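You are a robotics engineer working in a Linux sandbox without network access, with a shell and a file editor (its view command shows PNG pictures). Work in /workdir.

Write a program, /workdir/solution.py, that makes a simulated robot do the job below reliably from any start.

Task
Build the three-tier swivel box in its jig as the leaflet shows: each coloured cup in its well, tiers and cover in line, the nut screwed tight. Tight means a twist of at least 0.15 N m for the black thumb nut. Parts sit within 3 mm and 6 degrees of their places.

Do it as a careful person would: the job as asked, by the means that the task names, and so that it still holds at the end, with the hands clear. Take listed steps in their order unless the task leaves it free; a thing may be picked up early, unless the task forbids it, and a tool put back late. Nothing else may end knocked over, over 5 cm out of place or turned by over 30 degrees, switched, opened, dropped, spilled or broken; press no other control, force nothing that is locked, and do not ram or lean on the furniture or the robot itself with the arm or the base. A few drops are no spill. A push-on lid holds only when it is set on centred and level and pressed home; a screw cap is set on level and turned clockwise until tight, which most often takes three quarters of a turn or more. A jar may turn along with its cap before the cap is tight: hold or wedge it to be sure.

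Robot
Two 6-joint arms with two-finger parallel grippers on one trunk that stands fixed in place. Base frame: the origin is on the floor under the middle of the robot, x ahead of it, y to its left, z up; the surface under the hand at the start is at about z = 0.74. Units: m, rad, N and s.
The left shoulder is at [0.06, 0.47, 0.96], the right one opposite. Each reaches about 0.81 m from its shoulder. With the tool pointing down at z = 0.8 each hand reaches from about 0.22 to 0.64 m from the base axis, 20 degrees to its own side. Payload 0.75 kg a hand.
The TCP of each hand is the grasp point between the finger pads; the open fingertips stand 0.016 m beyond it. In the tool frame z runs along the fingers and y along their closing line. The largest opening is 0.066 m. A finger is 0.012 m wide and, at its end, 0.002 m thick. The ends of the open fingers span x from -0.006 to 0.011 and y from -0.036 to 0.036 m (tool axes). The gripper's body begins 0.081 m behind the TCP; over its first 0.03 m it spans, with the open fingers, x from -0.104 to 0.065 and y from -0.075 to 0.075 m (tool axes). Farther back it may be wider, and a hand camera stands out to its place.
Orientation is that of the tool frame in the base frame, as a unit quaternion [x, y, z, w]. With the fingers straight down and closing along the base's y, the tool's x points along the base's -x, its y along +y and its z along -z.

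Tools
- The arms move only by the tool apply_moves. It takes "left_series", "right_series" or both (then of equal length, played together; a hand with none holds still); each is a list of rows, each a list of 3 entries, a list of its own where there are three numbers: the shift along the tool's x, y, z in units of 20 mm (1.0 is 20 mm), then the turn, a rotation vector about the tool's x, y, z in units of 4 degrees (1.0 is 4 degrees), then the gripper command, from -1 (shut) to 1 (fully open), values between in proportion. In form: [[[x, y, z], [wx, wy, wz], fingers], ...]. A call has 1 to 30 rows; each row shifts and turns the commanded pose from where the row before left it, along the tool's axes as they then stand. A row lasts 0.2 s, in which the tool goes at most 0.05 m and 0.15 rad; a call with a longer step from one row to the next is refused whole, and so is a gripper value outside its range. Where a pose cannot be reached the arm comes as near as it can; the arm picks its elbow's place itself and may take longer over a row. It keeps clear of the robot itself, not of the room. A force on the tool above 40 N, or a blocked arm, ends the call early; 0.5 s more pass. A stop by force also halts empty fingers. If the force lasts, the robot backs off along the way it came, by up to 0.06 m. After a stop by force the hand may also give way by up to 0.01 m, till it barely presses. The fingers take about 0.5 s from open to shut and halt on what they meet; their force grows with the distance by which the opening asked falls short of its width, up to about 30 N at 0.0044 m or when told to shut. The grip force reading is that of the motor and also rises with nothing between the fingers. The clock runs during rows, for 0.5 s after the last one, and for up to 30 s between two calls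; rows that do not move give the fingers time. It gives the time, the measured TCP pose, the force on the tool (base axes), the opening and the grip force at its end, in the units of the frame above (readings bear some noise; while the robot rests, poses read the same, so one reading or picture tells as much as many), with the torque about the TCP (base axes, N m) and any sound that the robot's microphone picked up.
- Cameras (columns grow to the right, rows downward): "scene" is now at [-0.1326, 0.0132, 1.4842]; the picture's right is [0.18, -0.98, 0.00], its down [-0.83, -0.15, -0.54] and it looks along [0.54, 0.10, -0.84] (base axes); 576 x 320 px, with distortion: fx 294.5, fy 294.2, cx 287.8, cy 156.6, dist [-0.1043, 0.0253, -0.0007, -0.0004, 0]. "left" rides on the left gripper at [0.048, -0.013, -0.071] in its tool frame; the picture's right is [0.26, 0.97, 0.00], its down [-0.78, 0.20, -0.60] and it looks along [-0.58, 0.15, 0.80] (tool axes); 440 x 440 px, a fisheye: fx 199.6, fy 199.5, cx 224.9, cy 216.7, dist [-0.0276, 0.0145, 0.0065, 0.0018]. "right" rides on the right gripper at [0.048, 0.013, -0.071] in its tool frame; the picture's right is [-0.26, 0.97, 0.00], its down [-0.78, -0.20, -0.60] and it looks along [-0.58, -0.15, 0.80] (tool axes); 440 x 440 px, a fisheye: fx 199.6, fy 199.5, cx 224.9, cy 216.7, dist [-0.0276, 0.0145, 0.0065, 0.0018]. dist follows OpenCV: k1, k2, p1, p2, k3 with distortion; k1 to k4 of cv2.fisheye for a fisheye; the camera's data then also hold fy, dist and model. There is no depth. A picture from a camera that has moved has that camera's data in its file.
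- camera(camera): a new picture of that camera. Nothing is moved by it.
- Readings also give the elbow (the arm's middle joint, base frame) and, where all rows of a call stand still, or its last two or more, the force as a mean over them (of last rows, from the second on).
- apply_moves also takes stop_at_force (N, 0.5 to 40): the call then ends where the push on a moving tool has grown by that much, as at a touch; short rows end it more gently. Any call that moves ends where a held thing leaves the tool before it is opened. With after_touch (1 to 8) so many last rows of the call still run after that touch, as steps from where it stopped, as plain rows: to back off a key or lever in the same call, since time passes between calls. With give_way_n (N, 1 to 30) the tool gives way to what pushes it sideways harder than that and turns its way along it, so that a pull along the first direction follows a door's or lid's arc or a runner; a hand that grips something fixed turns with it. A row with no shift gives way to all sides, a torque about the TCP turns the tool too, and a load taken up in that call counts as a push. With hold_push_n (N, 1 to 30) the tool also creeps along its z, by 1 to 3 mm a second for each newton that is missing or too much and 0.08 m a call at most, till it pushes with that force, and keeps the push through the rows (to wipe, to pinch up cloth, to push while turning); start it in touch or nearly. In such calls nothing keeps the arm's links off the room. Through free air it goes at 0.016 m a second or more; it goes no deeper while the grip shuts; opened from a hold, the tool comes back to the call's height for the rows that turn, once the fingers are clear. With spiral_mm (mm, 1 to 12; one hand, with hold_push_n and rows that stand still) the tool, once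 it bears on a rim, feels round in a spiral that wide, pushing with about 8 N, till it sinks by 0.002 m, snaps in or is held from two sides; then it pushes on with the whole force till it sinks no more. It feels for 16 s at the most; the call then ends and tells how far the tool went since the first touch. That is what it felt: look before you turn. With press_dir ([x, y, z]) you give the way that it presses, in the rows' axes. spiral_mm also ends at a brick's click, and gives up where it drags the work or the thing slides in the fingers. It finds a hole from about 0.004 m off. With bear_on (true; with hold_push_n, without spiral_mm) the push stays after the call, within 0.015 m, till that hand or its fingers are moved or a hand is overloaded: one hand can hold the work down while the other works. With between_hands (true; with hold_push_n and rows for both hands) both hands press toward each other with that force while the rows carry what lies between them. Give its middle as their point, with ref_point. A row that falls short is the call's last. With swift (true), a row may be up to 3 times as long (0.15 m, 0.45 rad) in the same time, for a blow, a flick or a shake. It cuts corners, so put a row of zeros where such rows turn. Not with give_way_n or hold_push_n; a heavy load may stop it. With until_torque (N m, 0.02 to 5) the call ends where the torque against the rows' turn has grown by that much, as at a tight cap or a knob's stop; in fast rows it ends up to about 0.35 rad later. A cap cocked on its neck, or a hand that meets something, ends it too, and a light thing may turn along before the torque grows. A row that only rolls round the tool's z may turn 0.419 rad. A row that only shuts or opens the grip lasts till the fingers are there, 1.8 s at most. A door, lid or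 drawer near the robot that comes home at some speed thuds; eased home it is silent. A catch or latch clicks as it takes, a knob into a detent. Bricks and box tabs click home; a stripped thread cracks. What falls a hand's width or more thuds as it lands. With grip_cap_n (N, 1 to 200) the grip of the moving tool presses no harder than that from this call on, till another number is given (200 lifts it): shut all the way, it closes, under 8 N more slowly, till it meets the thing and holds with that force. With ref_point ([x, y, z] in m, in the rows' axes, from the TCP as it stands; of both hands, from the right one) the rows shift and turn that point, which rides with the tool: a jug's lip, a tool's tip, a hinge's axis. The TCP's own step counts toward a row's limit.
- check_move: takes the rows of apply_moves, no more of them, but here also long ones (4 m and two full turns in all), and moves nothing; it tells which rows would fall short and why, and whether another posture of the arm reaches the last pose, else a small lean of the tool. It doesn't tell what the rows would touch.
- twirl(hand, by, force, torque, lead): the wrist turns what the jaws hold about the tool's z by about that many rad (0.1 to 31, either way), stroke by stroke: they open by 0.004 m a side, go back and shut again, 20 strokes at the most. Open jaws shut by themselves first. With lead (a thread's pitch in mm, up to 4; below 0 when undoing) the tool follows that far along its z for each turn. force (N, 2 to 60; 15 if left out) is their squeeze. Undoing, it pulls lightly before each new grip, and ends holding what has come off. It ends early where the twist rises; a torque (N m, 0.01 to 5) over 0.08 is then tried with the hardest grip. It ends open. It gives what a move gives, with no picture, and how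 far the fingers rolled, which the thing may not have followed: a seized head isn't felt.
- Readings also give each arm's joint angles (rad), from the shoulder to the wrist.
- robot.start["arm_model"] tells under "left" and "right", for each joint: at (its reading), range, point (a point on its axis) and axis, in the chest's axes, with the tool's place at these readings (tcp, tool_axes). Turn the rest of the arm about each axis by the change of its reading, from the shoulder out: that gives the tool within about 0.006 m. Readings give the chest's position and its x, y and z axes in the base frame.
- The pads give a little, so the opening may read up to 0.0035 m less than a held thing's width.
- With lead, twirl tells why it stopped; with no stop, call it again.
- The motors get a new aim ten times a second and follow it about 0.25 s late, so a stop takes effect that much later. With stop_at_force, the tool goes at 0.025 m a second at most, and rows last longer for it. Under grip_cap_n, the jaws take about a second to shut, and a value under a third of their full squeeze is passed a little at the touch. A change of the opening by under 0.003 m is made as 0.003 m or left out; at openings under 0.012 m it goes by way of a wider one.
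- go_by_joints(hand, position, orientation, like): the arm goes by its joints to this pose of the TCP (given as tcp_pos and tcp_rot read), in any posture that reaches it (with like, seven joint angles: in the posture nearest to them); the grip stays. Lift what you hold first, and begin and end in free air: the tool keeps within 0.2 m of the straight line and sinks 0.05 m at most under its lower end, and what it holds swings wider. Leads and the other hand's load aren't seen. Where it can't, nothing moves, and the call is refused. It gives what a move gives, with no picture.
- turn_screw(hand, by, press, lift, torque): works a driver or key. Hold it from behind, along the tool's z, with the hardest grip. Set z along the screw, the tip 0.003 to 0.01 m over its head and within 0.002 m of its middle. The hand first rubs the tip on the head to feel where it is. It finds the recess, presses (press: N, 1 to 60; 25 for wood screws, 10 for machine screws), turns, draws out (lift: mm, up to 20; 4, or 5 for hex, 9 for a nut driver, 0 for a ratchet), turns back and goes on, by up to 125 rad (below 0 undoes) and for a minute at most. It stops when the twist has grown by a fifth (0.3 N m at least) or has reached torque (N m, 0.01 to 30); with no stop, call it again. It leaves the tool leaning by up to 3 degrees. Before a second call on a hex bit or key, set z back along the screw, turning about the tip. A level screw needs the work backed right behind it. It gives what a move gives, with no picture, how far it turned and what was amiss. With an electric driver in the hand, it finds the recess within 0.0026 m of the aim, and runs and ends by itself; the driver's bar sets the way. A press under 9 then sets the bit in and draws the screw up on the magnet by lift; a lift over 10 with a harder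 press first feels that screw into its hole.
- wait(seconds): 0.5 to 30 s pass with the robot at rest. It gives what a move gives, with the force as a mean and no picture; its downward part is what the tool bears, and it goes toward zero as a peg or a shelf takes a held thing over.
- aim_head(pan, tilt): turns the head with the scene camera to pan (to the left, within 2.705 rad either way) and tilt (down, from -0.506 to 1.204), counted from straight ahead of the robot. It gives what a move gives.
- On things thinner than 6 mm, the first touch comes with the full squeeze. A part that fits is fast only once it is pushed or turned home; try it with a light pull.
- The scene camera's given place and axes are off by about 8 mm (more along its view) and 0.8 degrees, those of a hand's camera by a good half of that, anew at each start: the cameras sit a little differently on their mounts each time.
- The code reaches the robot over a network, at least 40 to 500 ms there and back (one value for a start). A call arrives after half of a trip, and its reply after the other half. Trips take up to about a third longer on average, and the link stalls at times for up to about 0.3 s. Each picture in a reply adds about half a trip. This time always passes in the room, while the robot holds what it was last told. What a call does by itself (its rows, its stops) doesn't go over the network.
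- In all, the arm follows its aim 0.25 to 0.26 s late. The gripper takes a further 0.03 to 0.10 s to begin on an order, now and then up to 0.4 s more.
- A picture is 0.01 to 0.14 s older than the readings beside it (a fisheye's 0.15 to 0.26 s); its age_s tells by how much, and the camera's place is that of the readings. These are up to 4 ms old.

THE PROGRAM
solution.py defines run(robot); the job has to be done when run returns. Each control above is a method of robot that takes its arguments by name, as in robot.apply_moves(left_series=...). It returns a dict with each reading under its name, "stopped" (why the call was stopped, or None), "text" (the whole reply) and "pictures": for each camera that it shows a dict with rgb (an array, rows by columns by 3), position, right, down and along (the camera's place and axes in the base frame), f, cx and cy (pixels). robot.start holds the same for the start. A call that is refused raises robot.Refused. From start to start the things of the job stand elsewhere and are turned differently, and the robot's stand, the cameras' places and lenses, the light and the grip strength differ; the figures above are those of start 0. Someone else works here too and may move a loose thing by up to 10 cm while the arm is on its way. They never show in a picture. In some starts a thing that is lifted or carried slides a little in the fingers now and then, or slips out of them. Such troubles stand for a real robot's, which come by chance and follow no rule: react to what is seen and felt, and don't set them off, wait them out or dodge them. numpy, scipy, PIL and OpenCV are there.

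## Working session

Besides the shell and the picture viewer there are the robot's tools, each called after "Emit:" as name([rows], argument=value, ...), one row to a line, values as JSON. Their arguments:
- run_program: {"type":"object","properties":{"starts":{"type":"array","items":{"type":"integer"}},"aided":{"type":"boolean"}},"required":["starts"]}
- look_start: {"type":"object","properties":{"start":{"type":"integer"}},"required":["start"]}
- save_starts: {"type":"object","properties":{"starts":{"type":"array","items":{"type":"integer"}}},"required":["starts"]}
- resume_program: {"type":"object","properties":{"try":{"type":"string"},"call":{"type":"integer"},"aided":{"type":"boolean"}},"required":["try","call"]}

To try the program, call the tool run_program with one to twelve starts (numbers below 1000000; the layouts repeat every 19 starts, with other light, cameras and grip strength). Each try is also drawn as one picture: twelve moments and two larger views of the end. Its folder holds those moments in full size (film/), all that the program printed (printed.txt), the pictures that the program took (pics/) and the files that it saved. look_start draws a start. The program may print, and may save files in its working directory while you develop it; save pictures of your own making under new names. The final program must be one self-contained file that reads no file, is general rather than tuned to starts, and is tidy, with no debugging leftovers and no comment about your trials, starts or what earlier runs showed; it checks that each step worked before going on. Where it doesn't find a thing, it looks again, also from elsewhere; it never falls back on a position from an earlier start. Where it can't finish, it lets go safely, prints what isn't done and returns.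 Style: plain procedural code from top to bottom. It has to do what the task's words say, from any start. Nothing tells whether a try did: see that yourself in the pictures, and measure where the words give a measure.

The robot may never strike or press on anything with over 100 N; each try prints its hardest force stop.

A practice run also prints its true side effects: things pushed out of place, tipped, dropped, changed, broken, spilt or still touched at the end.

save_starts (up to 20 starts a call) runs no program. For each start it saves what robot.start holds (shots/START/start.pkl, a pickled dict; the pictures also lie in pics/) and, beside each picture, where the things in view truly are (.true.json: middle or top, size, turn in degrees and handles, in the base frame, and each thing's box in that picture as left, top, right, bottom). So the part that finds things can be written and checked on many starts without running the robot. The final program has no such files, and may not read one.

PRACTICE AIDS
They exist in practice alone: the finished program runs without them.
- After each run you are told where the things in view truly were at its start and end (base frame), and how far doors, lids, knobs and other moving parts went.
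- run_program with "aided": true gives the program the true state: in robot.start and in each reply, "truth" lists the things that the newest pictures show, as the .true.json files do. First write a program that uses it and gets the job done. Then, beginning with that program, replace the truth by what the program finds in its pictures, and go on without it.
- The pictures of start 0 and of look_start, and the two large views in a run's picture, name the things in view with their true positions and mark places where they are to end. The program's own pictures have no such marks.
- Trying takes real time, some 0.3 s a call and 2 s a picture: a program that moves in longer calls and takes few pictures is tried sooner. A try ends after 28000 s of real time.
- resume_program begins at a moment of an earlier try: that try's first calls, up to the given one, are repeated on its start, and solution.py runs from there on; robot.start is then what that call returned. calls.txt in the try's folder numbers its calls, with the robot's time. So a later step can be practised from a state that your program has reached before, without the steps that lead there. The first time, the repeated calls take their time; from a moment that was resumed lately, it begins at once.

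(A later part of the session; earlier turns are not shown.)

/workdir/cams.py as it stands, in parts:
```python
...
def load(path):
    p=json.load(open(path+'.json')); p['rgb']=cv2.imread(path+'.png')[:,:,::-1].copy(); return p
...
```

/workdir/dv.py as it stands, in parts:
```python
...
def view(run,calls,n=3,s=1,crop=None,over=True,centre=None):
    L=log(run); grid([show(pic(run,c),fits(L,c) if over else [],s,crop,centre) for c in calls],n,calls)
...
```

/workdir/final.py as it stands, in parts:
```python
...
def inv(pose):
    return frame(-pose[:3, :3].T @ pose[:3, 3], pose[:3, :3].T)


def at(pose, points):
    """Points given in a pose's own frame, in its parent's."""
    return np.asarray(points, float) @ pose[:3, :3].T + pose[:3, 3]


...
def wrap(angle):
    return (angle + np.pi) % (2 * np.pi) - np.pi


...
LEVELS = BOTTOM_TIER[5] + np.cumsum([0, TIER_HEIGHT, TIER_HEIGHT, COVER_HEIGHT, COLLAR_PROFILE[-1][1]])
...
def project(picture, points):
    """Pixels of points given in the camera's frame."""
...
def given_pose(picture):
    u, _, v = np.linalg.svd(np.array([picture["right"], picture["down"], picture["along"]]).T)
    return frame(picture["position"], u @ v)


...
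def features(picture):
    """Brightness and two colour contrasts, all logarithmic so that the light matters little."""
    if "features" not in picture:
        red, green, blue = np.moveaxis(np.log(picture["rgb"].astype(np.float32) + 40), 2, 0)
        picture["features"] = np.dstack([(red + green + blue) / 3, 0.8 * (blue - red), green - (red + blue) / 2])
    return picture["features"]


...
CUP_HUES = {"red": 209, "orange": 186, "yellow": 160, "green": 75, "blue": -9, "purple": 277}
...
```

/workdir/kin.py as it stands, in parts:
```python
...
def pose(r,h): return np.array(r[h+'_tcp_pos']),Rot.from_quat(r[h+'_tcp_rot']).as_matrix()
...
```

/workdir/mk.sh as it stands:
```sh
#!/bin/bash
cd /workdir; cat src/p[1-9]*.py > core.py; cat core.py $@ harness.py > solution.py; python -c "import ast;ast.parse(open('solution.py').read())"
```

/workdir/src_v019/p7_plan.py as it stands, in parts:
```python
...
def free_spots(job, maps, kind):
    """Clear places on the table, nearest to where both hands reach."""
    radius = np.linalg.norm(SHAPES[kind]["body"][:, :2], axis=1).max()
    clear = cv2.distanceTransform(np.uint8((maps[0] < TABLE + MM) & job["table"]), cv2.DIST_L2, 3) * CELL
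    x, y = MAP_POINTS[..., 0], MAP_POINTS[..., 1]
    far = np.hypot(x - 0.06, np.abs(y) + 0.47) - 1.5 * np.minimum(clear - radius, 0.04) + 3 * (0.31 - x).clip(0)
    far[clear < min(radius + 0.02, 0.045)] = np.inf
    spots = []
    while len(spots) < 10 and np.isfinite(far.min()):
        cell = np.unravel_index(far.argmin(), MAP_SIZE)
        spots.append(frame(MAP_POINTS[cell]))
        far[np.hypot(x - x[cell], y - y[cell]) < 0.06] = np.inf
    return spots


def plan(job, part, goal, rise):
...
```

```bash
cd /workdir; cat runs/041_start2000/pics/009_right.json; sed -n '/^def project/,/^def in_view/p;/^def given_pose/,/^$/p;/^def colour_at/,/^def cup/p' solution.py | head -70; grep -n "^FAR_WELL_X\|^NEAR_WELL_X\|^LEVELS\|^POST_X\|WELL_X.*=" solution.py | head
```

```text
{"position": [0.4878, -0.1672, 1.0324], "right": [-0.3693, 0.9281, 0.0467], "down": [0.6492, 0.2217, 0.7275], "along": [0.6649, 0.299, -0.6845], "f": 199.6, "cx": 224.9, "cy": 216.7, "fy": 199.5, "dist": [-0.0276, 0.0145, 0.0065, 0.0018], "model": "fisheye", "age_s": 0.186}def project(picture, points):
    """Pixels of points given in the camera's frame."""
    x, y, z = np.moveaxis(points, -1, 0)
    d = picture["dist"]
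    if picture["model"] == "fisheye":
        radius = np.hypot(x, y) + 1e-12
        angle = np.arctan2(radius, z)
        a2 = angle * angle
        scale = angle * (1 + a2 * (d[0] + a2 * (d[1] + a2 * (d[2] + a2 * d[3])))) / radius
        u, v = scale * x, scale * y
    else:
        x, y = x / z, y / z
        r2 = x * x + y * y
        scale = 1 + r2 * (d[0] + r2 * (d[1] + r2 * d[4]))
        u = x * scale + 2 * d[2] * x * y + d[3] * (r2 + 2 * x * x)
        v = y * scale + 2 * d[3] * x * y + d[2] * (r2 + 2 * y * y)
    return np.stack([picture["f"] * u + picture["cx"], picture["fy"] * v + picture["cy"]], -1)


def in_view(picture, pixels):
def given_pose(picture):
    u, _, v = np.linalg.svd(np.array([picture["right"], picture["down"], picture["along"]]).T)
    return frame(picture["position"], u @ v)

def colour_at(picture, pose, points):
    pixels = project(picture, at(inv(picture["pose"]) @ pose, points))
    return np.median(cv2.remap(features(picture), np.float32(pixels[None]), None, cv2.INTER_LINEAR)[0], axis=0)


def lying(millimetres, degrees, kind):
    """The doubt about a part that lies flat."""
    return spread((millimetres, millimetres, 0.3), (0.1, 0.1, 0.01 if SHAPES[kind]["round"] else degrees))


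def fit_part(picture, kind, pose, doubt, blocks, draws=3000):
    """A part's pose in the world and how well the picture bears it out."""
    fit = search(picture, SHAPES[kind], inv(picture["pose"]) @ pose, doubt_at(picture, pose) + doubt, blocks, draws)
    if fit is None:
        return 0, pose
    seen = picture["pose"] @ fit["pose"]
    return fit["score"], upright(*seen[:3, 3], yaw_of(seen))


def name_of(picture, kind, pose, table):
    """What a thing of this shape is, going by its colour."""
    height = SHAPES[kind]["height"] / MM
    if not SHAPES[kind]["round"]:
        top = colour_at(picture, pose, ring(40, 0, height, 8)[:, :3] * [1, 2, 1])
        pale = top[0] > colour_at(picture, pose, ring(0, 0, 0, 60)[:, :3] * [1.5, 1, 1])[0]
        return ("cover" if pale else None) if kind == "cover" else "pale tier" if pale else "dark tier"
    light, blue, green = colour_at(picture, pose, ring(0, 0, height, 0.38 * SHAPES[kind]["width"] / MM)[:, :3])
    hue, strength = np.arctan2(green, blue), np.hypot(green, blue)
    if kind == "nut":
        return "nut" if strength < 0.2 and light < table[0] - 0.15 else None
    if kind == "collar":
        return "collar" if strength > 0.25 and abs(wrap(hue - 160 * DEG)) < 30 * DEG else None
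    return min(CUP_HUES, key=lambda name: abs(wrap(hue - CUP_HUES[name] * DEG))) + " cup" if strength > 0.25 else None


def hole_first(picture, pose):
    """The cover's pose with its x towards the end that has the dark hole."""
    darkness = [colour_at(picture, end, ring(POST_X, 0, COVER_HEIGHT, 7)[:, :3])[0]
                - min(colour_at(picture, end, ring(POST_X + x, y, COVER_HEIGHT, 1)[:, :3])[0]
                      for x in (-2, 0, 2) for y in (-2, 0, 2)) for end in (pose, pose @ turn(2, np.pi))]
    return pose @ turn(2, np.pi * np.argmax(darkness)), abs(darkness[0] - darkness[1]) > 0.15


def spot_parts(picture, table, blocks):
    """The parts that lie on the table in a picture, each as its name, how good the sight is, and its pose."""
    sights, taken = [], np.zeros(MAP_SIZE, np.uint8)
176:POST_X, FAR_WELL_X, NEAR_WELL_X = 49.9, -36.9, 9.0
185:LEVELS = BOTTOM_TIER[5] + np.cumsum([0, TIER_HEIGHT, TIER_HEIGHT, COVER_HEIGHT, COLLAR_PROFILE[-1][1]])
```

```bash
cd /workdir; cat > cups_check.py <<'EOF'
"""Contact sheet: for each try and tier, the hand picture that shows that tier's cups best, turned to a top view."""
import sys, json, glob, numpy as np, cv2
import final as F
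def sheet(run, jigs, out):
    rows = []
    for start, (jx, jy) in jigs.items():
        d = f"runs/{run}_start{start}/pics"
        best = [(-1, None, '')] * 3
        pairs = [("red", "yellow"), ("green", "orange"), ("blue", "purple")]
        for f in sorted(glob.glob(d + "/*_right.json") + glob.glob(d + "/*_left.json")):
            p = json.load(open(f)); pose = F.given_pose(p)
            if np.hypot(pose[0, 3] - jx, pose[1, 3] - jy) > 0.2 or pose[2, 3] > 1.05: continue
            im = cv2.imread(f[:-4] + "png")
            for lv, (a, b) in enumerate(pairs):
                z = F.TABLE + F.LEVELS[lv] / 1000
                xs, ys = np.meshgrid(np.linspace(0.045, -0.045, 120), np.linspace(0.09, -0.09, 240), indexing='ij')
                pts = np.dstack([xs + jx, ys + jy, np.full_like(xs, z)]).reshape(-1, 3)
                px = np.float32(F.project(p, F.at(F.inv(pose), pts)).reshape(120, 240, 2))
                top = cv2.remap(im, px, None, cv2.INTER_LINEAR)
                ft = F.features({"rgb": top[..., ::-1]})
                hue, st = np.arctan2(ft[..., 2], ft[..., 1]), np.hypot(ft[..., 2], ft[..., 1])
                hsv = cv2.cvtColor(top, cv2.COLOR_BGR2HSV)
                n = [((abs(F.wrap(hue - F.CUP_HUES[c] * F.DEG)) < 12 * F.DEG) & (st > 0.3) & (hsv[..., 1] > (90 if c in ('purple', 'green') else 165)))[25:95, 30:170].sum() for c in (a, b)]
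                if min(n) > best[lv][0]: best[lv] = (min(n), top, f.split('/')[-1][:-5])
        row = []
        for n, top, name in best:
            top = top.copy(); cv2.putText(top, f"{start} {name}", (2, 10), 0, 0.36, (255, 255, 255), 1); row.append(top)
        rows.append(np.hstack(row))
    if len(rows) % 2: rows.append(rows[0] * 0)
    h = len(rows) // 2
    cv2.imwrite(out, np.hstack([np.vstack(rows[:h]), np.zeros((120 * h, 12, 3), np.uint8), np.vstack(rows[h:])]))
if __name__ == "__main__":
    J = {2000: (.55, -.12), 2001: (.5, -.02), 2002: (.4, -.02), 2003: (.5, -.02), 2004: (.5, .03), 2005: (.5, -.07), 2006: (.45, .03), 2007: (.55, -.02), 2008: (.45, -.12), 2009: (.45, -.12)}
    sheet("041", J, "v/cups041.png")
EOF
python cups_check.py; grep -n "^TABLE" final.py; python -c "import final; print(final.LEVELS)"
```

```text
21:TABLE = 0.74
[26.7 49.7 72.7 84.7 92.1]
```

View /workdir/v/cups041.png

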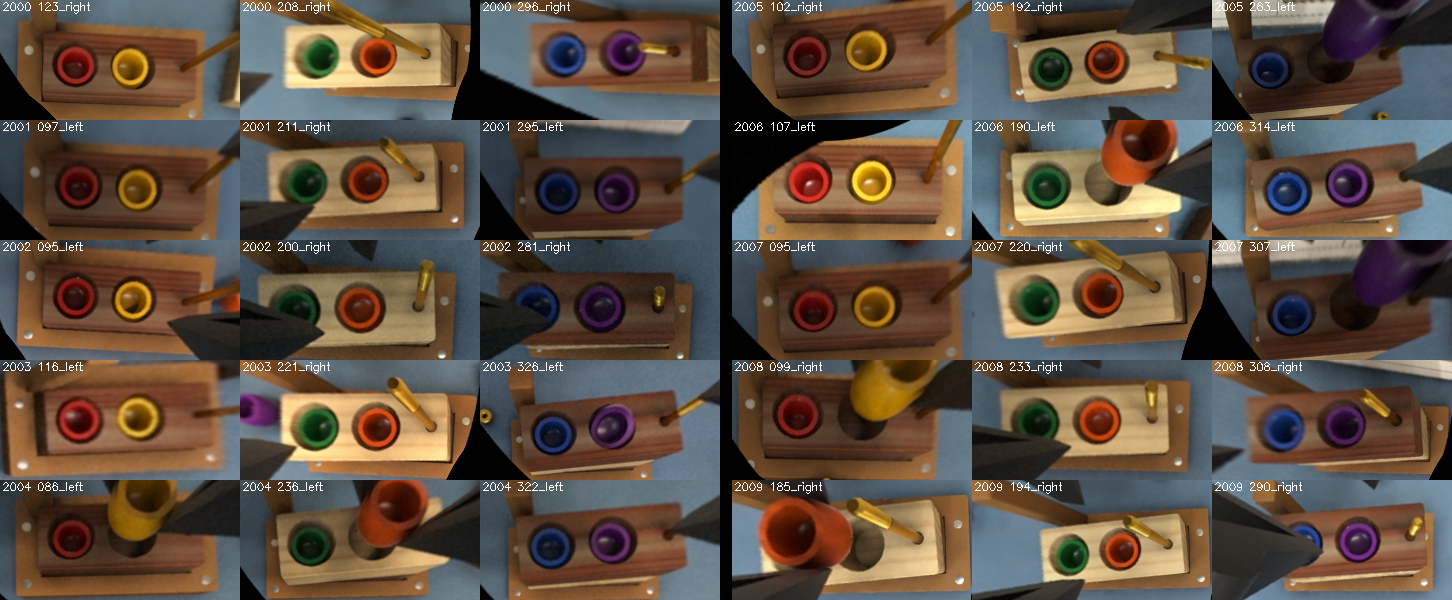

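```bash
cd /workdir; python - <<'EOF'
s=open('cups_check.py').read()
a=s.index("                n = [((abs"); b=s.index("        row = []")
s=s[:a]+'''                spots = []
                for c in (a, b):
                    m = (abs(F.wrap(hue - F.CUP_HUES[c] * F.DEG)) < 13 * F.DEG) & (st > 0.27) & (hsv[..., 1] > (90 if c in ('purple', 'green') else 165))
                    k, lab, stats, mid = cv2.connectedComponentsWithStats(cv2.morphologyEx(np.uint8(m), cv2.MORPH_CLOSE, np.ones((3, 3))))
                    spots.append([mid[i] for i in range(1, k) if stats[i, 4] > 150 and 30 < stats[i, 2] < 52 and 30 < stats[i, 3] < 52])
                if any(abs(v[0] - u[0] - 61) < 9 and abs(v[1] - u[1]) < 14 for u in spots[0] for v in spots[1]):
                    best[lv] = (1, top, f.split('/')[-1][:-5])
'''+s[b:]
s=s.replace("top = top.copy();","top = np.zeros((120, 240, 3), np.uint8) if top is None else top.copy();")
open('cups_check.py','w').write(s)
EOF
python cups_check.py
```

```text
(no output)
```

View /workdir/v/cups041.png

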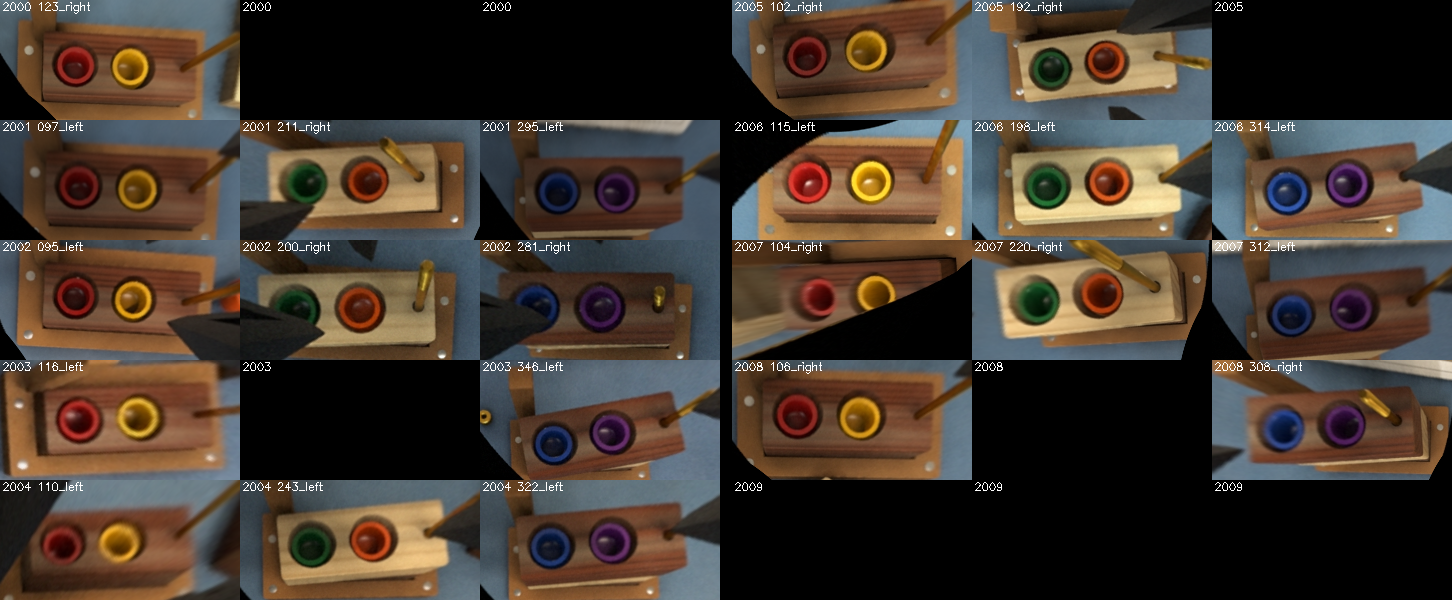

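```bash
cd /workdir; cat > strip.py <<'EOF'
import sys, json, glob, numpy as np, cv2
import final as F
def tiles(run, start, jx, jy, lv, lo, hi):
    out = []
    for f in sorted(glob.glob(f"runs/{run}_start{start}/pics/*t.json")):
        n = int(f.split('/')[-1][:3])
        p = json.load(open(f)); pose = F.given_pose(p)
        if not lo <= n <= hi or np.hypot(pose[0, 3] - jx, pose[1, 3] - jy) > 0.2: continue
        xs, ys = np.meshgrid(np.linspace(0.045, -0.045, 120), np.linspace(0.09, -0.09, 240), indexing='ij')
        pts = np.dstack([xs + jx, ys + jy, np.full_like(xs, F.TABLE + F.LEVELS[lv] / 1000)]).reshape(-1, 3)
        top = cv2.remap(cv2.imread(f[:-4] + "png"), np.float32(F.project(p, F.at(F.inv(pose), pts)).reshape(120, 240, 2)), None, cv2.INTER_LINEAR)
        cv2.putText(top, f"{start} {f.split('/')[-1][:-5]}", (2, 10), 0, 0.36, (255, 255, 255), 1); out.append(top)
    return out
def save(T, out, w=6):
    T += [T[0] * 0] * (-len(T) % w)
    cv2.imwrite(out, np.vstack([np.hstack(T[i:i + w]) for i in range(0, len(T), w)]))
if __name__ == "__main__":
    save(tiles("041", 2005, .5, -.07, 2, 263, 285) + tiles("041", 2009, .45, -.12, 0, 80, 115), "v/a.png")
EOF
python strip.py
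```

```text
(no output)
```

View /workdir/v/a.png

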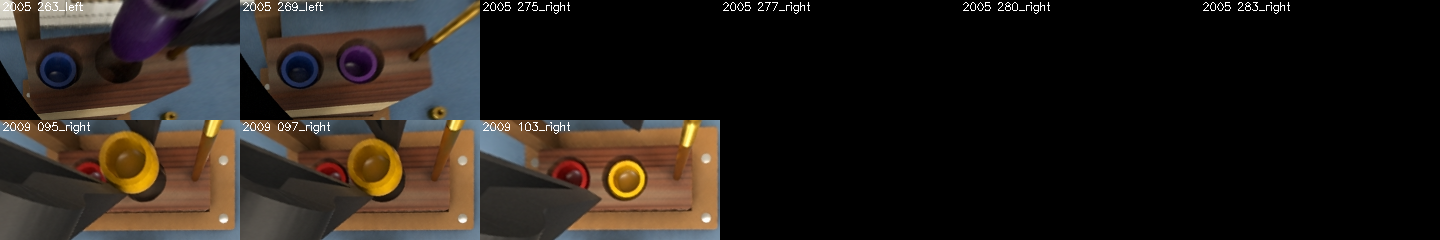

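Emit:
run_program(starts=[2010,2011,2012,2013,2014,2015,2016,2017,2018,2019])

```text
start 2010: the program ran to its end; ended at 1133 s after 574 calls; force stops 0; side effects: none; picture: runs/042_start2010/film.png
truly, at the start (base frame, m): pale tier middle [0.465, 0.194, 0.751], turned -66.0 degrees; dark tier middle [0.485, -0.317, 0.751], turned -97.0 degrees; swivel cover middle [0.375, -0.118, 0.746], turned -88.0 degrees; little lacquered cup middle [0.36, 0.078, 0.748], turned -66.0 degrees; little lacquered cup middle [0.541, 0.079, 0.748], turned 14.0 degrees; little lacquered cup middle [0.265, 0.007, 0.748], turned 21.0 degrees; little lacquered cup middle [0.404, 0.318, 0.748], turned -67.0 degrees; little lacquered cup middle [0.359, 0.215, 0.748], turned 106.0 degrees; little lacquered cup middle [0.33, 0.353, 0.748], turned -56.0 degrees; brass collar middle [0.531, -0.12, 0.744], turned 49.0 degrees; black thumb nut middle [0.303, -0.239, 0.752], turned 89.0 degrees; bottom tier middle [0.45, -0.02, 0.793], turned -90.0 degrees; leaflet middle [0.677, -0.061, 0.873], turned -89.0 degrees
truly, at the end (base frame, m): pale tier middle [0.45, -0.021, 0.778], turned -91.0 degrees; dark tier middle [0.45, -0.021, 0.801], turned -91.0 degrees; swivel cover middle [0.45, -0.02, 0.819], turned -91.0 degrees; little lacquered cup middle [0.45, 0.015, 0.802], turned 143.0 degrees; little lacquered cup middle [0.449, -0.031, 0.802], turned -36.0 degrees; black thumb nut middle [0.449, -0.07, 0.845], turned 97.0 degrees; grooved post middle [0.5, -0.512, 0.797], turned -90.0 degrees; stepped roof middle [0.35, -0.64, 0.769], turned -90.0 degrees; grooved post middle [0.5, -0.578, 0.797], turned 0.0 degrees; grooved post middle [0.5,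 -0.642, 0.797], turned -90.0 degrees; post holder middle [0.5, -0.61, 0.75], turned -90.0 degrees
truly, parts that move: door lever turns from 0 (shut) to 40 (open) degrees: -0 at the start, -0 to -0 on the way, -0 at the end
The box is built and the nut is tight.

start 2011: the program ran to its end; ended at 1214 s after 769 calls; force stops 11, the hardest at 45 N; side effects: none; picture: runs/042_start2011/film.png
truly, at the start (base frame, m): pale tier middle [0.482, 0.345, 0.751], turned -120.0 degrees; dark tier middle [0.527, 0.151, 0.751], turned -88.0 degrees; swivel cover middle [0.463, -0.117, 0.746], turned -69.0 degrees; little lacquered cup middle [0.354, 0.247, 0.748], turned 155.0 degrees; little lacquered cup middle [0.447, 0.24, 0.748], turned 127.0 degrees; little lacquered cup middle [0.284, 0.202, 0.748], turned 110.0 degrees; little lacquered cup middle [0.329, 0.063, 0.748], turned -83.0 degrees; little lacquered cup middle [0.253, 0.085, 0.748], turned 105.0 degrees; little lacquered cup middle [0.261, 0.368, 0.748], turned 154.0 degrees; brass collar middle [0.349, -0.185, 0.744], turned 122.0 degrees; black thumb nut middle [0.368, -0.044, 0.752], turned -110.0 degrees; bottom tier middle [0.45, 0.08, 0.793], turned -90.0 degrees
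truly, at the end (base frame, m): pale tier middle [0.45, 0.081, 0.778], turned -91.0 degrees; dark tier middle [0.45, 0.081, 0.801], turned -90.0 degrees; swivel cover middle [0.45, 0.08, 0.819], turned -90.0 degrees; brass collar middle [0.45, 0.031, 0.829], turned 138.0 degrees; black thumb nut middle [0.449, 0.031, 0.845], turned -155.0 degrees; stepped roof middle [0.35, -0.54, 0.769], turned -90.0 degrees; grooved post middle [0.5, -0.412, 0.797], turned -90.0 degrees; grooved post middle [0.5, -0.477, 0.797], turned 0.0 degrees; grooved post middle [0.5, -0.542, 0.797], turned -90.0 degrees; post holder middle [0.5, -0.51, 0.75], turned -90.0 degrees; grooved post middle [0.5, -0.607, 0.797], turned -180.0 degrees
The box is built and the nut is tight.

start 2012: the program ran to its end; ended at 1028 s after 586 calls; force stops 0; side effects: none; picture: runs/042_start2012/film.png
truly, at the start (base frame, m): pale tier middle [0.548, 0.206, 0.751], turned 91.0 degrees; dark tier middle [0.487, -0.31, 0.751], turned -162.0 degrees; swivel cover middle [0.351, -0.188, 0.746], turned -3.0 degrees; little lacquered cup middle [0.314, 0.169, 0.748], turned 96.0 degrees; little lacquered cup middle [0.334, 0.286, 0.748], turned -134.0 degrees; little lacquered cup middle [0.368, -0.001, 0.748], turned -37.0 degrees; little lacquered cup middle [0.331, 0.079, 0.748], turned -101.0 degrees; little lacquered cup middle [0.341, -0.101, 0.748], turned 53.0 degrees; little lacquered cup middle [0.552, 0.054, 0.748], turned -59.0 degrees; brass collar middle [0.481, 0.073, 0.744], turned 171.0 degrees; black thumb nut middle [0.312, -0.279, 0.752], turned 19.0 degrees; bottom tier middle [0.5, -0.07, 0.793], turned -90.0 degrees
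truly, at the end (base frame, m): pale tier middle [0.5, -0.07, 0.778], turned -90.0 degrees; dark tier middle [0.5, -0.07, 0.801], turned -90.0 degrees; swivel cover middle [0.5, -0.07, 0.819], turned -90.0 degrees; brass collar middle [0.5, -0.12, 0.829], turned 119.0 degrees; black thumb nut middle [0.499, -0.12, 0.845], turned 24.0 degrees; grooved post middle [0.55, -0.562, 0.797], turned -90.0 degrees; stepped roof middle [0.4, -0.69, 0.769], turned -90.0 degrees
truly, parts that move: door lever turns from 0 (shut) to 40 (open) degrees: -0 at the start, -0 to -0 on the way, -0 at the end
The box is built and the nut is tight.

start 2013: the program ran to its end; ended at 1012 s after 544 calls; force stops 0; side effects: none; picture: runs/042_start2013/film.png
truly, at the start (base frame, m): pale tier middle [0.483, -0.011, 0.751], turned -90.0 degrees; dark tier middle [0.546, -0.325, 0.751], turned -92.0 degrees; swivel cover middle [0.318, -0.294, 0.746], turned 171.0 degrees; little lacquered cup middle [0.317, -0.088, 0.748], turned 171.0 degrees; little lacquered cup middle [0.254, 0.029, 0.748], turned -100.0 degrees; little lacquered cup middle [0.424, 0.319, 0.748], turned -124.0 degrees; little lacquered cup middle [0.307, 0.21, 0.748], turned 30.0 degrees; little lacquered cup middle [0.233, -0.046, 0.748], turned -126.0 degrees; little lacquered cup middle [0.4, 0.154, 0.748], turned -16.0 degrees; brass collar middle [0.392, -0.187, 0.744], turned 153.0 degrees; black thumb nut middle [0.33, 0.145, 0.752], turned -58.0 degrees; bottom tier middle [0.4, -0.02, 0.793], turned -90.0 degrees; leaflet middle [0.63, 0.006, 0.873], turned -88.0 degrees
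truly, at the end (base frame, m): pale tier middle [0.4, -0.02, 0.778], turned -91.0 degrees; dark tier middle [0.4, -0.02, 0.801], turned -91.0 degrees; swivel cover middle [0.4, -0.02, 0.819], turned -90.0 degrees; brass collar middle [0.4, -0.07, 0.829], turned 165.0 degrees; black thumb nut middle [0.4, -0.07, 0.845], turned -154.0 degrees; grooved post middle [0.45, -0.512, 0.797], turned -90.0 degrees; grooved post middle [0.45, -0.577, 0.797], turned 0.0 degrees; stepped roof middle [0.3, -0.64, 0.769], turned -90.0 degrees; grooved post middle [0.45, -0.642, 0.797], turned -90.0 degrees; post holder middle [0.45, -0.61, 0.75], turned -90.0 degrees; grooved post middle [0.45, -0.707, 0.797], turned -180.0 degrees; door lever middle [0.665, 0.612, 1.021], turned to -0.0 degrees (shut 0.0, open 40.0)
truly, parts that move: door lever turns from 0 (shut) to 40 (open) degrees: -0 at the start, -0 to -0 on the way, -0 at the end
The box is built and the nut is tight.

start 2014: the program ran to its end; ended at 926 s after 559 calls; force stops 0; side effects: none; picture: runs/042_start2014/film.png
truly, at the start (base frame, m): pale tier middle [0.544, 0.073, 0.751], turned 164.0 degrees; dark tier middle [0.498, -0.336, 0.751], turned -18.0 degrees; swivel cover middle [0.369, -0.339, 0.746], turned -113.0 degrees; little lacquered cup middle [0.593, -0.182, 0.748], turned -72.0 degrees; little lacquered cup middle [0.421, 0.304, 0.748], turned -126.0 degrees; little lacquered cup middle [0.414, -0.17, 0.748], turned -60.0 degrees; little lacquered cup middle [0.492, -0.238, 0.748], turned -30.0 degrees; little lacquered cup middle [0.373, 0.192, 0.748], turned 122.0 degrees; little lacquered cup middle [0.356, -0.072, 0.748], turned 14.0 degrees;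 brass collar middle [0.408, -0.094, 0.744], turned -38.0 degrees; black thumb nut middle [0.312, -0.178, 0.752], turned 66.0 degrees; bottom tier middle [0.5, -0.07, 0.793], turned -90.0 degrees; grooved post middle [0.55, -0.562, 0.797], turned -90.0 degrees; grooved post middle [0.55, -0.628, 0.797], turned 0.0 degrees; leaflet middle [0.741, -0.07, 0.873], turned -90.0 degrees
truly, at the end (base frame, m): pale tier middle [0.499, -0.07, 0.778], turned -90.0 degrees; dark tier middle [0.499, -0.07, 0.801], turned -90.0 degrees; swivel cover middle [0.5, -0.07, 0.819], turned -90.0 degrees; brass collar middle [0.499, -0.121, 0.829], turned -64.0 degrees; black thumb nut middle [0.5, -0.12, 0.845], turned 1.0 degrees; grooved post middle [0.55, -0.562, 0.797], turned -90.0 degrees; stepped roof middle [0.4, -0.69, 0.769], turned -90.0 degrees
truly, parts that move: door lever turns from 0 (shut) to 40 (open) degrees: -0 at the start, -0 to -0 on the way, -0 at the end
The box is built and the nut is tight.

start 2015: the program ran to its end; ended at 969 s after 571 calls; force stops 0; side effects: none; picture: runs/042_start2015/film.png
truly, at the start (base frame, m): pale tier middle [0.555, 0.292, 0.751], turned -112.0 degrees; dark tier middle [0.505, -0.261, 0.751], turned -76.0 degrees; swivel cover middle [0.344, -0.334, 0.746], turned -8.0 degrees; little lacquered cup middle [0.356, -0.002, 0.748], turned -107.0 degrees; little lacquered cup middle [0.308, 0.286, 0.748], turned -23.0 degrees; little lacquered cup middle [0.254, -0.109, 0.748], turned -98.0 degrees; little lacquered cup middle [0.259, -0.046, 0.748], turned 6.0 degrees; little lacquered cup middle [0.539, 0.114, 0.748], turned -115.0 degrees; little lacquered cup middle [0.354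, 0.086, 0.748], turned -98.0 degrees; brass collar middle [0.468, -0.147, 0.744], turned -6.0 degrees; black thumb nut middle [0.341, -0.149, 0.752], turned 163.0 degrees; bottom tier middle [0.45, -0.02, 0.793], turned -90.0 degrees; leaflet middle [0.69, -0.004, 0.873], turned -90.0 degrees
truly, at the end (base frame, m): pale tier middle [0.45, -0.02, 0.778], turned -91.0 degrees; dark tier middle [0.45, -0.02, 0.801], turned -91.0 degrees; swivel cover middle [0.45, -0.02, 0.819], turned -91.0 degrees; little lacquered cup middle [0.45, 0.016, 0.802], turned -124.0 degrees; little lacquered cup middle [0.45, -0.03, 0.802], turned -92.0 degrees; black thumb nut middle [0.449, -0.07, 0.845], turned 121.0 degrees; grooved post middle [0.5, -0.512, 0.797], turned -90.0 degrees; stepped roof middle [0.35, -0.64, 0.769], turned -90.0 degrees; grooved post middle [0.5, -0.578, 0.797], turned 0.0 degrees; grooved post middle [0.5, -0.642, 0.797], turned -90.0 degrees; post holder middle [0.5, -0.61, 0.75], turned -90.0 degrees
truly, parts that move: door lever turns from 0 (shut) to 40 (open) degrees: -0 at the start, -0 to -0 on the way, -0 at the end
The box is built and the nut is tight.

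start 2016: the program ran to its end; ended at 999 s after 559 calls; force stops 0; side effects: none; picture: runs/042_start2016/film.png
truly, at the start (base frame, m): pale tier middle [0.567, 0.3, 0.751], turned 76.0 degrees; dark tier middle [0.582, -0.133, 0.751], turned -82.0 degrees; swivel cover middle [0.441, -0.267, 0.746], turned -92.0 degrees; little lacquered cup middle [0.405, 0.392, 0.748], turned 171.0 degrees; little lacquered cup middle [0.454, 0.334, 0.748], turned 153.0 degrees; little lacquered cup middle [0.329, 0.113, 0.748], turned -80.0 degrees; little lacquered cup middle [0.403, -0.07, 0.748], turned -57.0 degrees; little lacquered cup middle [0.422, 0.07, 0.748], turned -92.0 degrees; little lacquered cup middle [0.565, 0.168, 0.748], turned -112.0 degrees; brass collar middle [0.375, -0.003, 0.744], turned -82.0 degrees; black thumb nut middle [0.31, -0.317, 0.752], turned -160.0 degrees; bottom tier middle [0.5, 0.03, 0.793], turned -90.0 degrees; grooved post middle [0.55, -0.462, 0.797], turned -90.0 degrees; leaflet middle [0.743, 0.017, 0.873], turned -88.0 degrees; grooved post middle [0.55, -0.528, 0.797], turned 0.0 degrees
truly, at the end (base frame, m): pale tier middle [0.5, 0.03, 0.778], turned -90.0 degrees; dark tier middle [0.5, 0.03, 0.801], turned -90.0 degrees; swivel cover middle [0.5, 0.03, 0.819], turned -90.0 degrees; brass collar middle [0.5, -0.02, 0.829], turned -87.0 degrees; black thumb nut middle [0.5, -0.02, 0.845], turned -149.0 degrees; stepped roof middle [0.4, -0.59, 0.769], turned -90.0 degrees; grooved post middle [0.55, -0.462, 0.797], turned -90.0 degrees; grooved post middle [0.55, -0.528, 0.797], turned 0.0 degrees; grooved post middle [0.55, -0.592, 0.797], turned -90.0 degrees; post holder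 middle [0.55, -0.56, 0.75], turned -90.0 degrees; grooved post middle [0.55, -0.657, 0.797], turned 180.0 degrees
The box is built and the nut is tight.

start 2017: the program ran to its end; ended at 1140 s after 543 calls; force stops 0; side effects: none; picture: runs/042_start2017/film.png
truly, at the start (base frame, m): pale tier middle [0.426, 0.249, 0.751], turned -21.0 degrees; dark tier middle [0.537, -0.331, 0.751], turned 8.0 degrees; swivel cover middle [0.392, -0.318, 0.746], turned 44.0 degrees; little lacquered cup middle [0.396, 0.092, 0.748], turned -22.0 degrees; little lacquered cup middle [0.262, 0.144, 0.748], turned 31.0 degrees; little lacquered cup middle [0.541, 0.036, 0.748], turned 23.0 degrees; little lacquered cup middle [0.275, -0.083, 0.748], turned -30.0 degrees; little lacquered cup middle [0.287, 0.207, 0.748], turned 85.0 degrees; little lacquered cup middle [0.502, 0.16, 0.748], turned -6.0 degrees; black thumb nut middle [0.362, -0.172, 0.752], turned 104.0 degrees; bottom tier middle [0.45, -0.07, 0.793], turned -90.0 degrees; leaflet middle [0.688, -0.065, 0.873], turned -91.0 degrees
truly, at the end (base frame, m): pale tier middle [0.45, -0.069, 0.778], turned -90.0 degrees; dark tier middle [0.45, -0.069, 0.801], turned -89.0 degrees; swivel cover middle [0.45, -0.069, 0.819], turned -89.0 degrees; brass collar middle [0.451, -0.119, 0.829], turned 104.0 degrees; black thumb nut middle [0.451, -0.119, 0.845], turned 58.0 degrees; grooved post middle [0.5, -0.562, 0.797], turned -90.0 degrees; stepped roof middle [0.35, -0.69, 0.769], turned -90.0 degrees; grooved post middle [0.5, -0.628, 0.797], turned 0.0 degrees
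truly, parts that move: door lever turns from 0 (shut) to 40 (open) degrees: -0 at the start, -0 to -0 on the way, -0 at the end
The box is built and the nut is tight.

start 2018: the program ran to its end; ended at 1273 s after 796 calls; force stops 0; side effects: none; picture: runs/042_start2018/film.png
truly, at the start (base frame, m): pale tier middle [0.518, 0.229, 0.751], turned -88.0 degrees; dark tier middle [0.632, -0.188, 0.751], turned -110.0 degrees; swivel cover middle [0.528, -0.234, 0.746], turned 100.0 degrees; little lacquered cup middle [0.461, -0.008, 0.748], turned 9.0 degrees; little lacquered cup middle [0.357, 0.113, 0.748], turned 172.0 degrees; little lacquered cup middle [0.722, 0.327, 0.748], turned 132.0 degrees; little lacquered cup middle [0.42, 0.24, 0.748], turned -52.0 degrees; little lacquered cup middle [0.436, 0.067, 0.748], turned -145.0 degrees; little lacquered cup middle [0.402, 0.185, 0.748], turned 93.0 degrees; black thumb nut middle [0.411, -0.173, 0.752], turned 179.0 degrees; bottom tier middle [0.55, 0.03, 0.793], turned -90.0 degrees
truly, at the end (base frame, m): pale tier middle [0.55, 0.031, 0.778], turned -91.0 degrees; dark tier middle [0.549, 0.031, 0.801], turned -90.0 degrees; swivel cover middle [0.549, 0.031, 0.819], turned -90.0 degrees; brass collar middle [0.549, -0.019, 0.829], turned 140.0 degrees; black thumb nut middle [0.55, -0.019, 0.845], turned 81.0 degrees; stepped roof middle [0.45, -0.59, 0.769], turned -90.0 degrees; grooved post middle [0.6, -0.462, 0.797], turned -90.0 degrees; grooved post middle [0.6, -0.527, 0.797], turned 0.0 degrees
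truly, parts that move: door lever turns from 0 (shut) to 40 (open) degrees: -0 at the start, -0 to -0 on the way, -0 at the end
The box is built and the nut is tight.

start 2019: the program ran to its end; ended at 972 s after 619 calls; force stops 0; side effects: none; picture: runs/042_start2019/film.png
truly, at the start (base frame, m): pale tier middle [0.578, 0.077, 0.751], turned -135.0 degrees; dark tier middle [0.681, -0.395, 0.751], turned -139.0 degrees; swivel cover middle [0.59, -0.273, 0.746], turned -9.0 degrees; little lacquered cup middle [0.622, 0.206, 0.748], turned 92.0 degrees; little lacquered cup middle [0.461, 0.089, 0.748], turned -151.0 degrees; little lacquered cup middle [0.471, -0.196, 0.748], turned 170.0 degrees; little lacquered cup middle [0.338, 0.174, 0.748], turned 15.0 degrees; little lacquered cup middle [0.35, -0.001, 0.748], turned 22.0 degrees; little lacquered cup middle [0.463, -0.121, 0.748], turned -53.0 degrees; brass collar middle [0.342, -0.178, 0.744], turned -167.0 degrees; black thumb nut middle [0.447, -0.306, 0.752], turned -179.0 degrees; bottom tier middle [0.55, -0.12, 0.793], turned -90.0 degrees
truly, at the end (base frame, m): pale tier middle [0.55, -0.12, 0.778], turned -91.0 degrees; dark tier middle [0.55, -0.12, 0.801], turned -90.0 degrees; swivel cover middle [0.55, -0.12, 0.819], turned -90.0 degrees; little lacquered cup middle [0.551, -0.083, 0.756], turned 47.0 degrees; little lacquered cup middle [0.551, -0.129, 0.756], turned 122.0 degrees; little lacquered cup middle [0.55, -0.083, 0.779], turned 160.0 degrees; little lacquered cup middle [0.55, -0.084, 0.802], turned 0.0 degrees; little lacquered cup middle [0.55, -0.128, 0.802], turned -26.0 degrees; black thumb nut middle [0.55, -0.17, 0.845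], turned 136.0 degrees
truly, parts that move: door lever turns from 0 (shut) to 40 (open) degrees: -0 at the start, -0 to -0 on the way, -0 at the end
The box is built and the nut is tight.
```

```bash
cd /workdir; grep -v "apply_moves$\|camera$" runs/042_start2011/calls.txt | cut -c1-200 | head -60
```

```text
3 9.7 s aim_head
4 10.8 s wait
```

View /workdir/runs/042_start2011/film.png

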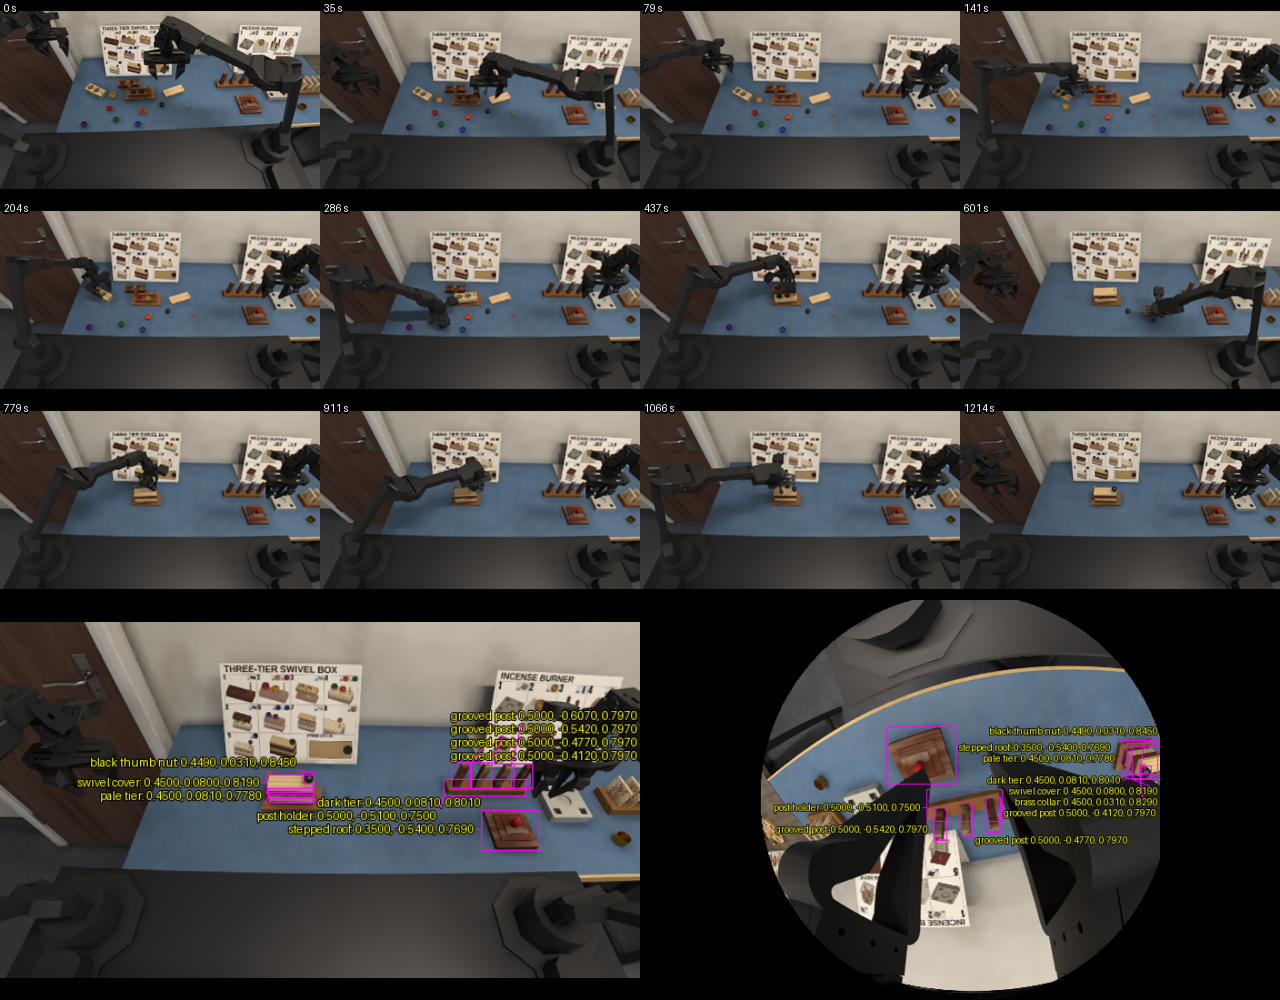

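```bash
cd /workdir; cp final.py final_v041.py; md5sum final.py solution.py; ./mk.sh; cat t34.py; cat harness.py | head -120
```

```text
f2e95ff7a3bb5f3973e1155bc09296a6  final.py
f2e95ff7a3bb5f3973e1155bc09296a6  solution.py
from dv import *
# truth tilt of anything left on the table or jig that is not upright and not in hand
for d in sorted(sum((glob.glob('runs/%s*'%a) for a in sys.argv[1:]),[])):
    r=d[5:]
    if not os.path.exists(d+'/log.pkl'): continue
    L=log(r); out=[]
    for e in L:
        if e['kind']=='call' and e['reply'].get('stopped'): out.append('stop%d %s'%(e['n'],str(e['reply']['stopped'])[:60]))
        if e['kind']=='call' and e['reply'].get('truth'):
            for x in e['reply']['truth']:
                if x.get('tilt',0)>30 and x['name']!='leaflet' and any(k in x['name'] for k in('pale','dark','cover','cup','collar','nut')): out.append('%d %s tilt%d z%.3f'%(e['n'],x['name'][-6:],x['tilt'],x['centre'][2]))
    if out: print(r,out[:6],len(out))


# ---- development harness
import pickle, traceback, time, copy
LOG = []
STATE = {}


def _light(x):
    if isinstance(x, dict):
        return {k: _light(v) for k, v in x.items() if k not in ("rgb", "features", "edge maps", "robot", "blocks", "views", "sightings", "maps", "heights", "text")}
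    if isinstance(x, (list, tuple)):
        return type(x)(_light(v) for v in x)
    return x.copy() if isinstance(x, np.ndarray) else x


class Proxy:
    def __init__(s, robot):
        s._r = robot; s.start = robot.start; s.Refused = robot.Refused; s.n = getattr(s, "n", 0); s.last = robot.start; s.truth = robot.start.get("truth")

    def __getattr__(s, name):
        f = getattr(s._r, name)
        def call(**kw):
            r = f(**kw); s.n += 1
            for p in (r.get("pictures") or {}).values():
                p["call"] = s.n
            if "t" in r: s.last = r
            if r.get("truth"): s.truth = r["truth"]
            LOG.append(dict(kind="call", n=s.n, name=name, args=kw, reply=_light(r), text=r["text"][:r["text"].find("truth")] if "truth" in r["text"] else r["text"]))
            extra = [l for l in r["text"].split("\n") if l.split(":")[0] not in r and "joints allow" not in l and l != "taken" and "mean force" not in l and not l.startswith("truth")]
            if r["stopped"] or extra: print("!!", s.n, str(r["stopped"])[:70], str([l for l in extra if not l.startswith("stopped")])[:90])
            return r
        return call


def note(kind, **kw):
    LOG.append(dict(_light(kw), kind=kind, n=STATE["robot"].n))


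f1 = lambda v, k=1000: str(np.round(np.asarray(v) * k, 1).tolist()).replace(" ", "")


def say(what):
    note("say", what=what)


def snapshot(tag, thing):
    def strip(x):
        if isinstance(x, dict):
            return {k: (None if k == "robot" else strip(v)) for k, v in x.items() if k not in ("rgb", "features", "edge maps")}
        return x
    LOG.append(dict(kind="snap", tag=tag, n=STATE["robot"].n, data=pickle.dumps(strip(thing))))


def things(robot):
    t = robot.truth
    return t["things"] if isinstance(t, dict) else t


def _spy(name):
    inner = globals()[name]
    def spy(picture, shape, guess, *a, **k):
        STATE["depth"] = STATE.get("depth", 0) + 1
        fit = inner(picture, shape, guess, *a, **k)
        STATE["depth"] -= 1
        if STATE["depth"] == 0:
            what = "jig" if shape is JIG else next((n for n, s in SHAPES.items() if s is shape), "other")
            note("fit", call=picture.get("call"), what=what, guess=guess, fit=fit, cam=picture.get("pose"), tool=picture.get("tool"))
        return fit
    globals()[name] = spy


_spy("refine"); _spy("search")
_run = run


def run(robot):
    LOG.append(dict(kind="first", reply=_light(robot.start))); STATE["robot"] = Proxy(robot); STATE["robot"].n = globals().get("RESUME_AT", 0)
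    try:
        _run(STATE["robot"])
    except Exception:
        print(traceback.format_exc()[-900:])
    finally:
        print("calls", STATE["robot"].n, "t", STATE["robot"].last["t"], "cpu", round(time.process_time()), "MB", __import__("resource").getrusage(0).ru_maxrss // 1024)
        pickle.dump(LOG, open("log.pkl", "wb"))
```

Emit:
run_program(starts=[2011], aided=true)

```text
start 2011: the program ran to its end; ended at 1136 s after 695 calls; force stops 13, the hardest at 42 N; side effects: none; picture: runs/043_start2011/film.png
truly, at the start (base frame, m): pale tier middle [0.482, 0.345, 0.751], turned -120.0 degrees; dark tier middle [0.527, 0.151, 0.751], turned -88.0 degrees; swivel cover middle [0.463, -0.117, 0.746], turned -69.0 degrees; little lacquered cup middle [0.354, 0.247, 0.748], turned 155.0 degrees; little lacquered cup middle [0.447, 0.24, 0.748], turned 127.0 degrees; little lacquered cup middle [0.284, 0.202, 0.748], turned 110.0 degrees; little lacquered cup middle [0.329, 0.063, 0.748], turned -83.0 degrees; little lacquered cup middle [0.253, 0.085, 0.748], turned 105.0 degrees; little lacquered cup middle [0.261, 0.368, 0.748], turned 154.0 degrees; brass collar middle [0.349, -0.185, 0.744], turned 122.0 degrees; black thumb nut middle [0.368, -0.044, 0.752], turned -110.0 degrees; bottom tier middle [0.45, 0.08, 0.793], turned -90.0 degrees
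truly, at the end (base frame, m): pale tier middle [0.45, 0.08, 0.778], turned -91.0 degrees; dark tier middle [0.45, 0.08, 0.801], turned -91.0 degrees; swivel cover middle [0.45, 0.08, 0.819], turned -91.0 degrees; brass collar middle [0.449, 0.03, 0.829], turned -87.0 degrees; black thumb nut middle [0.45, 0.03, 0.845], turned -152.0 degrees; stepped roof middle [0.35, -0.54, 0.769], turned -90.0 degrees; grooved post middle [0.5, -0.412, 0.797], turned -90.0 degrees; grooved post middle [0.5, -0.477, 0.797], turned 0.0 degrees; grooved post middle [0.5, -0.542, 0.797], turned -90.0 degrees; grooved post middle [0.5, -0.607, 0.797], turned -180.0 degrees; post holder middle [0.5, -0.51, 0.75], turned -90.0 degrees
!! 46 stopped in row 2 (left hand): the force on the tool passed its limit a []
!! 49 stopped in row 1 (left hand): the force on the tool passed its limit a []
!! 70 stopped in row 2 (left hand): the force on the tool passed its limit a []
!! 96 stopped in row 1 (left hand): the force on the tool passed its limit a []
!! 111 stopped in row 1 (left hand): the force on the tool passed its limit a []
!! 146 stopped in row 2 (left hand): the force on the tool passed its limit a []
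!! 150 stopped in row 1 (left hand): the force on the tool passed its limit a []
!! 163 stopped in row 2 (left hand): the force on the tool passed its limit a []
!! 166 stopped in row 1 (left hand): the force on the tool passed its limit a []
!! 179 stopped in row 2 (left hand): the force on the tool passed its limit a []
!! 275 stopped in row 2 (left hand): the force on the tool passed its limit a []
!! 296 stopped in row 2 (left hand): the force on the tool passed its limit a []
!! 298 stopped in row 2 (left hand): the force on the tool passed its limit a []
The box is built and the nut is tight.
calls 695 t 1135.5 cpu 79 MB 295
```

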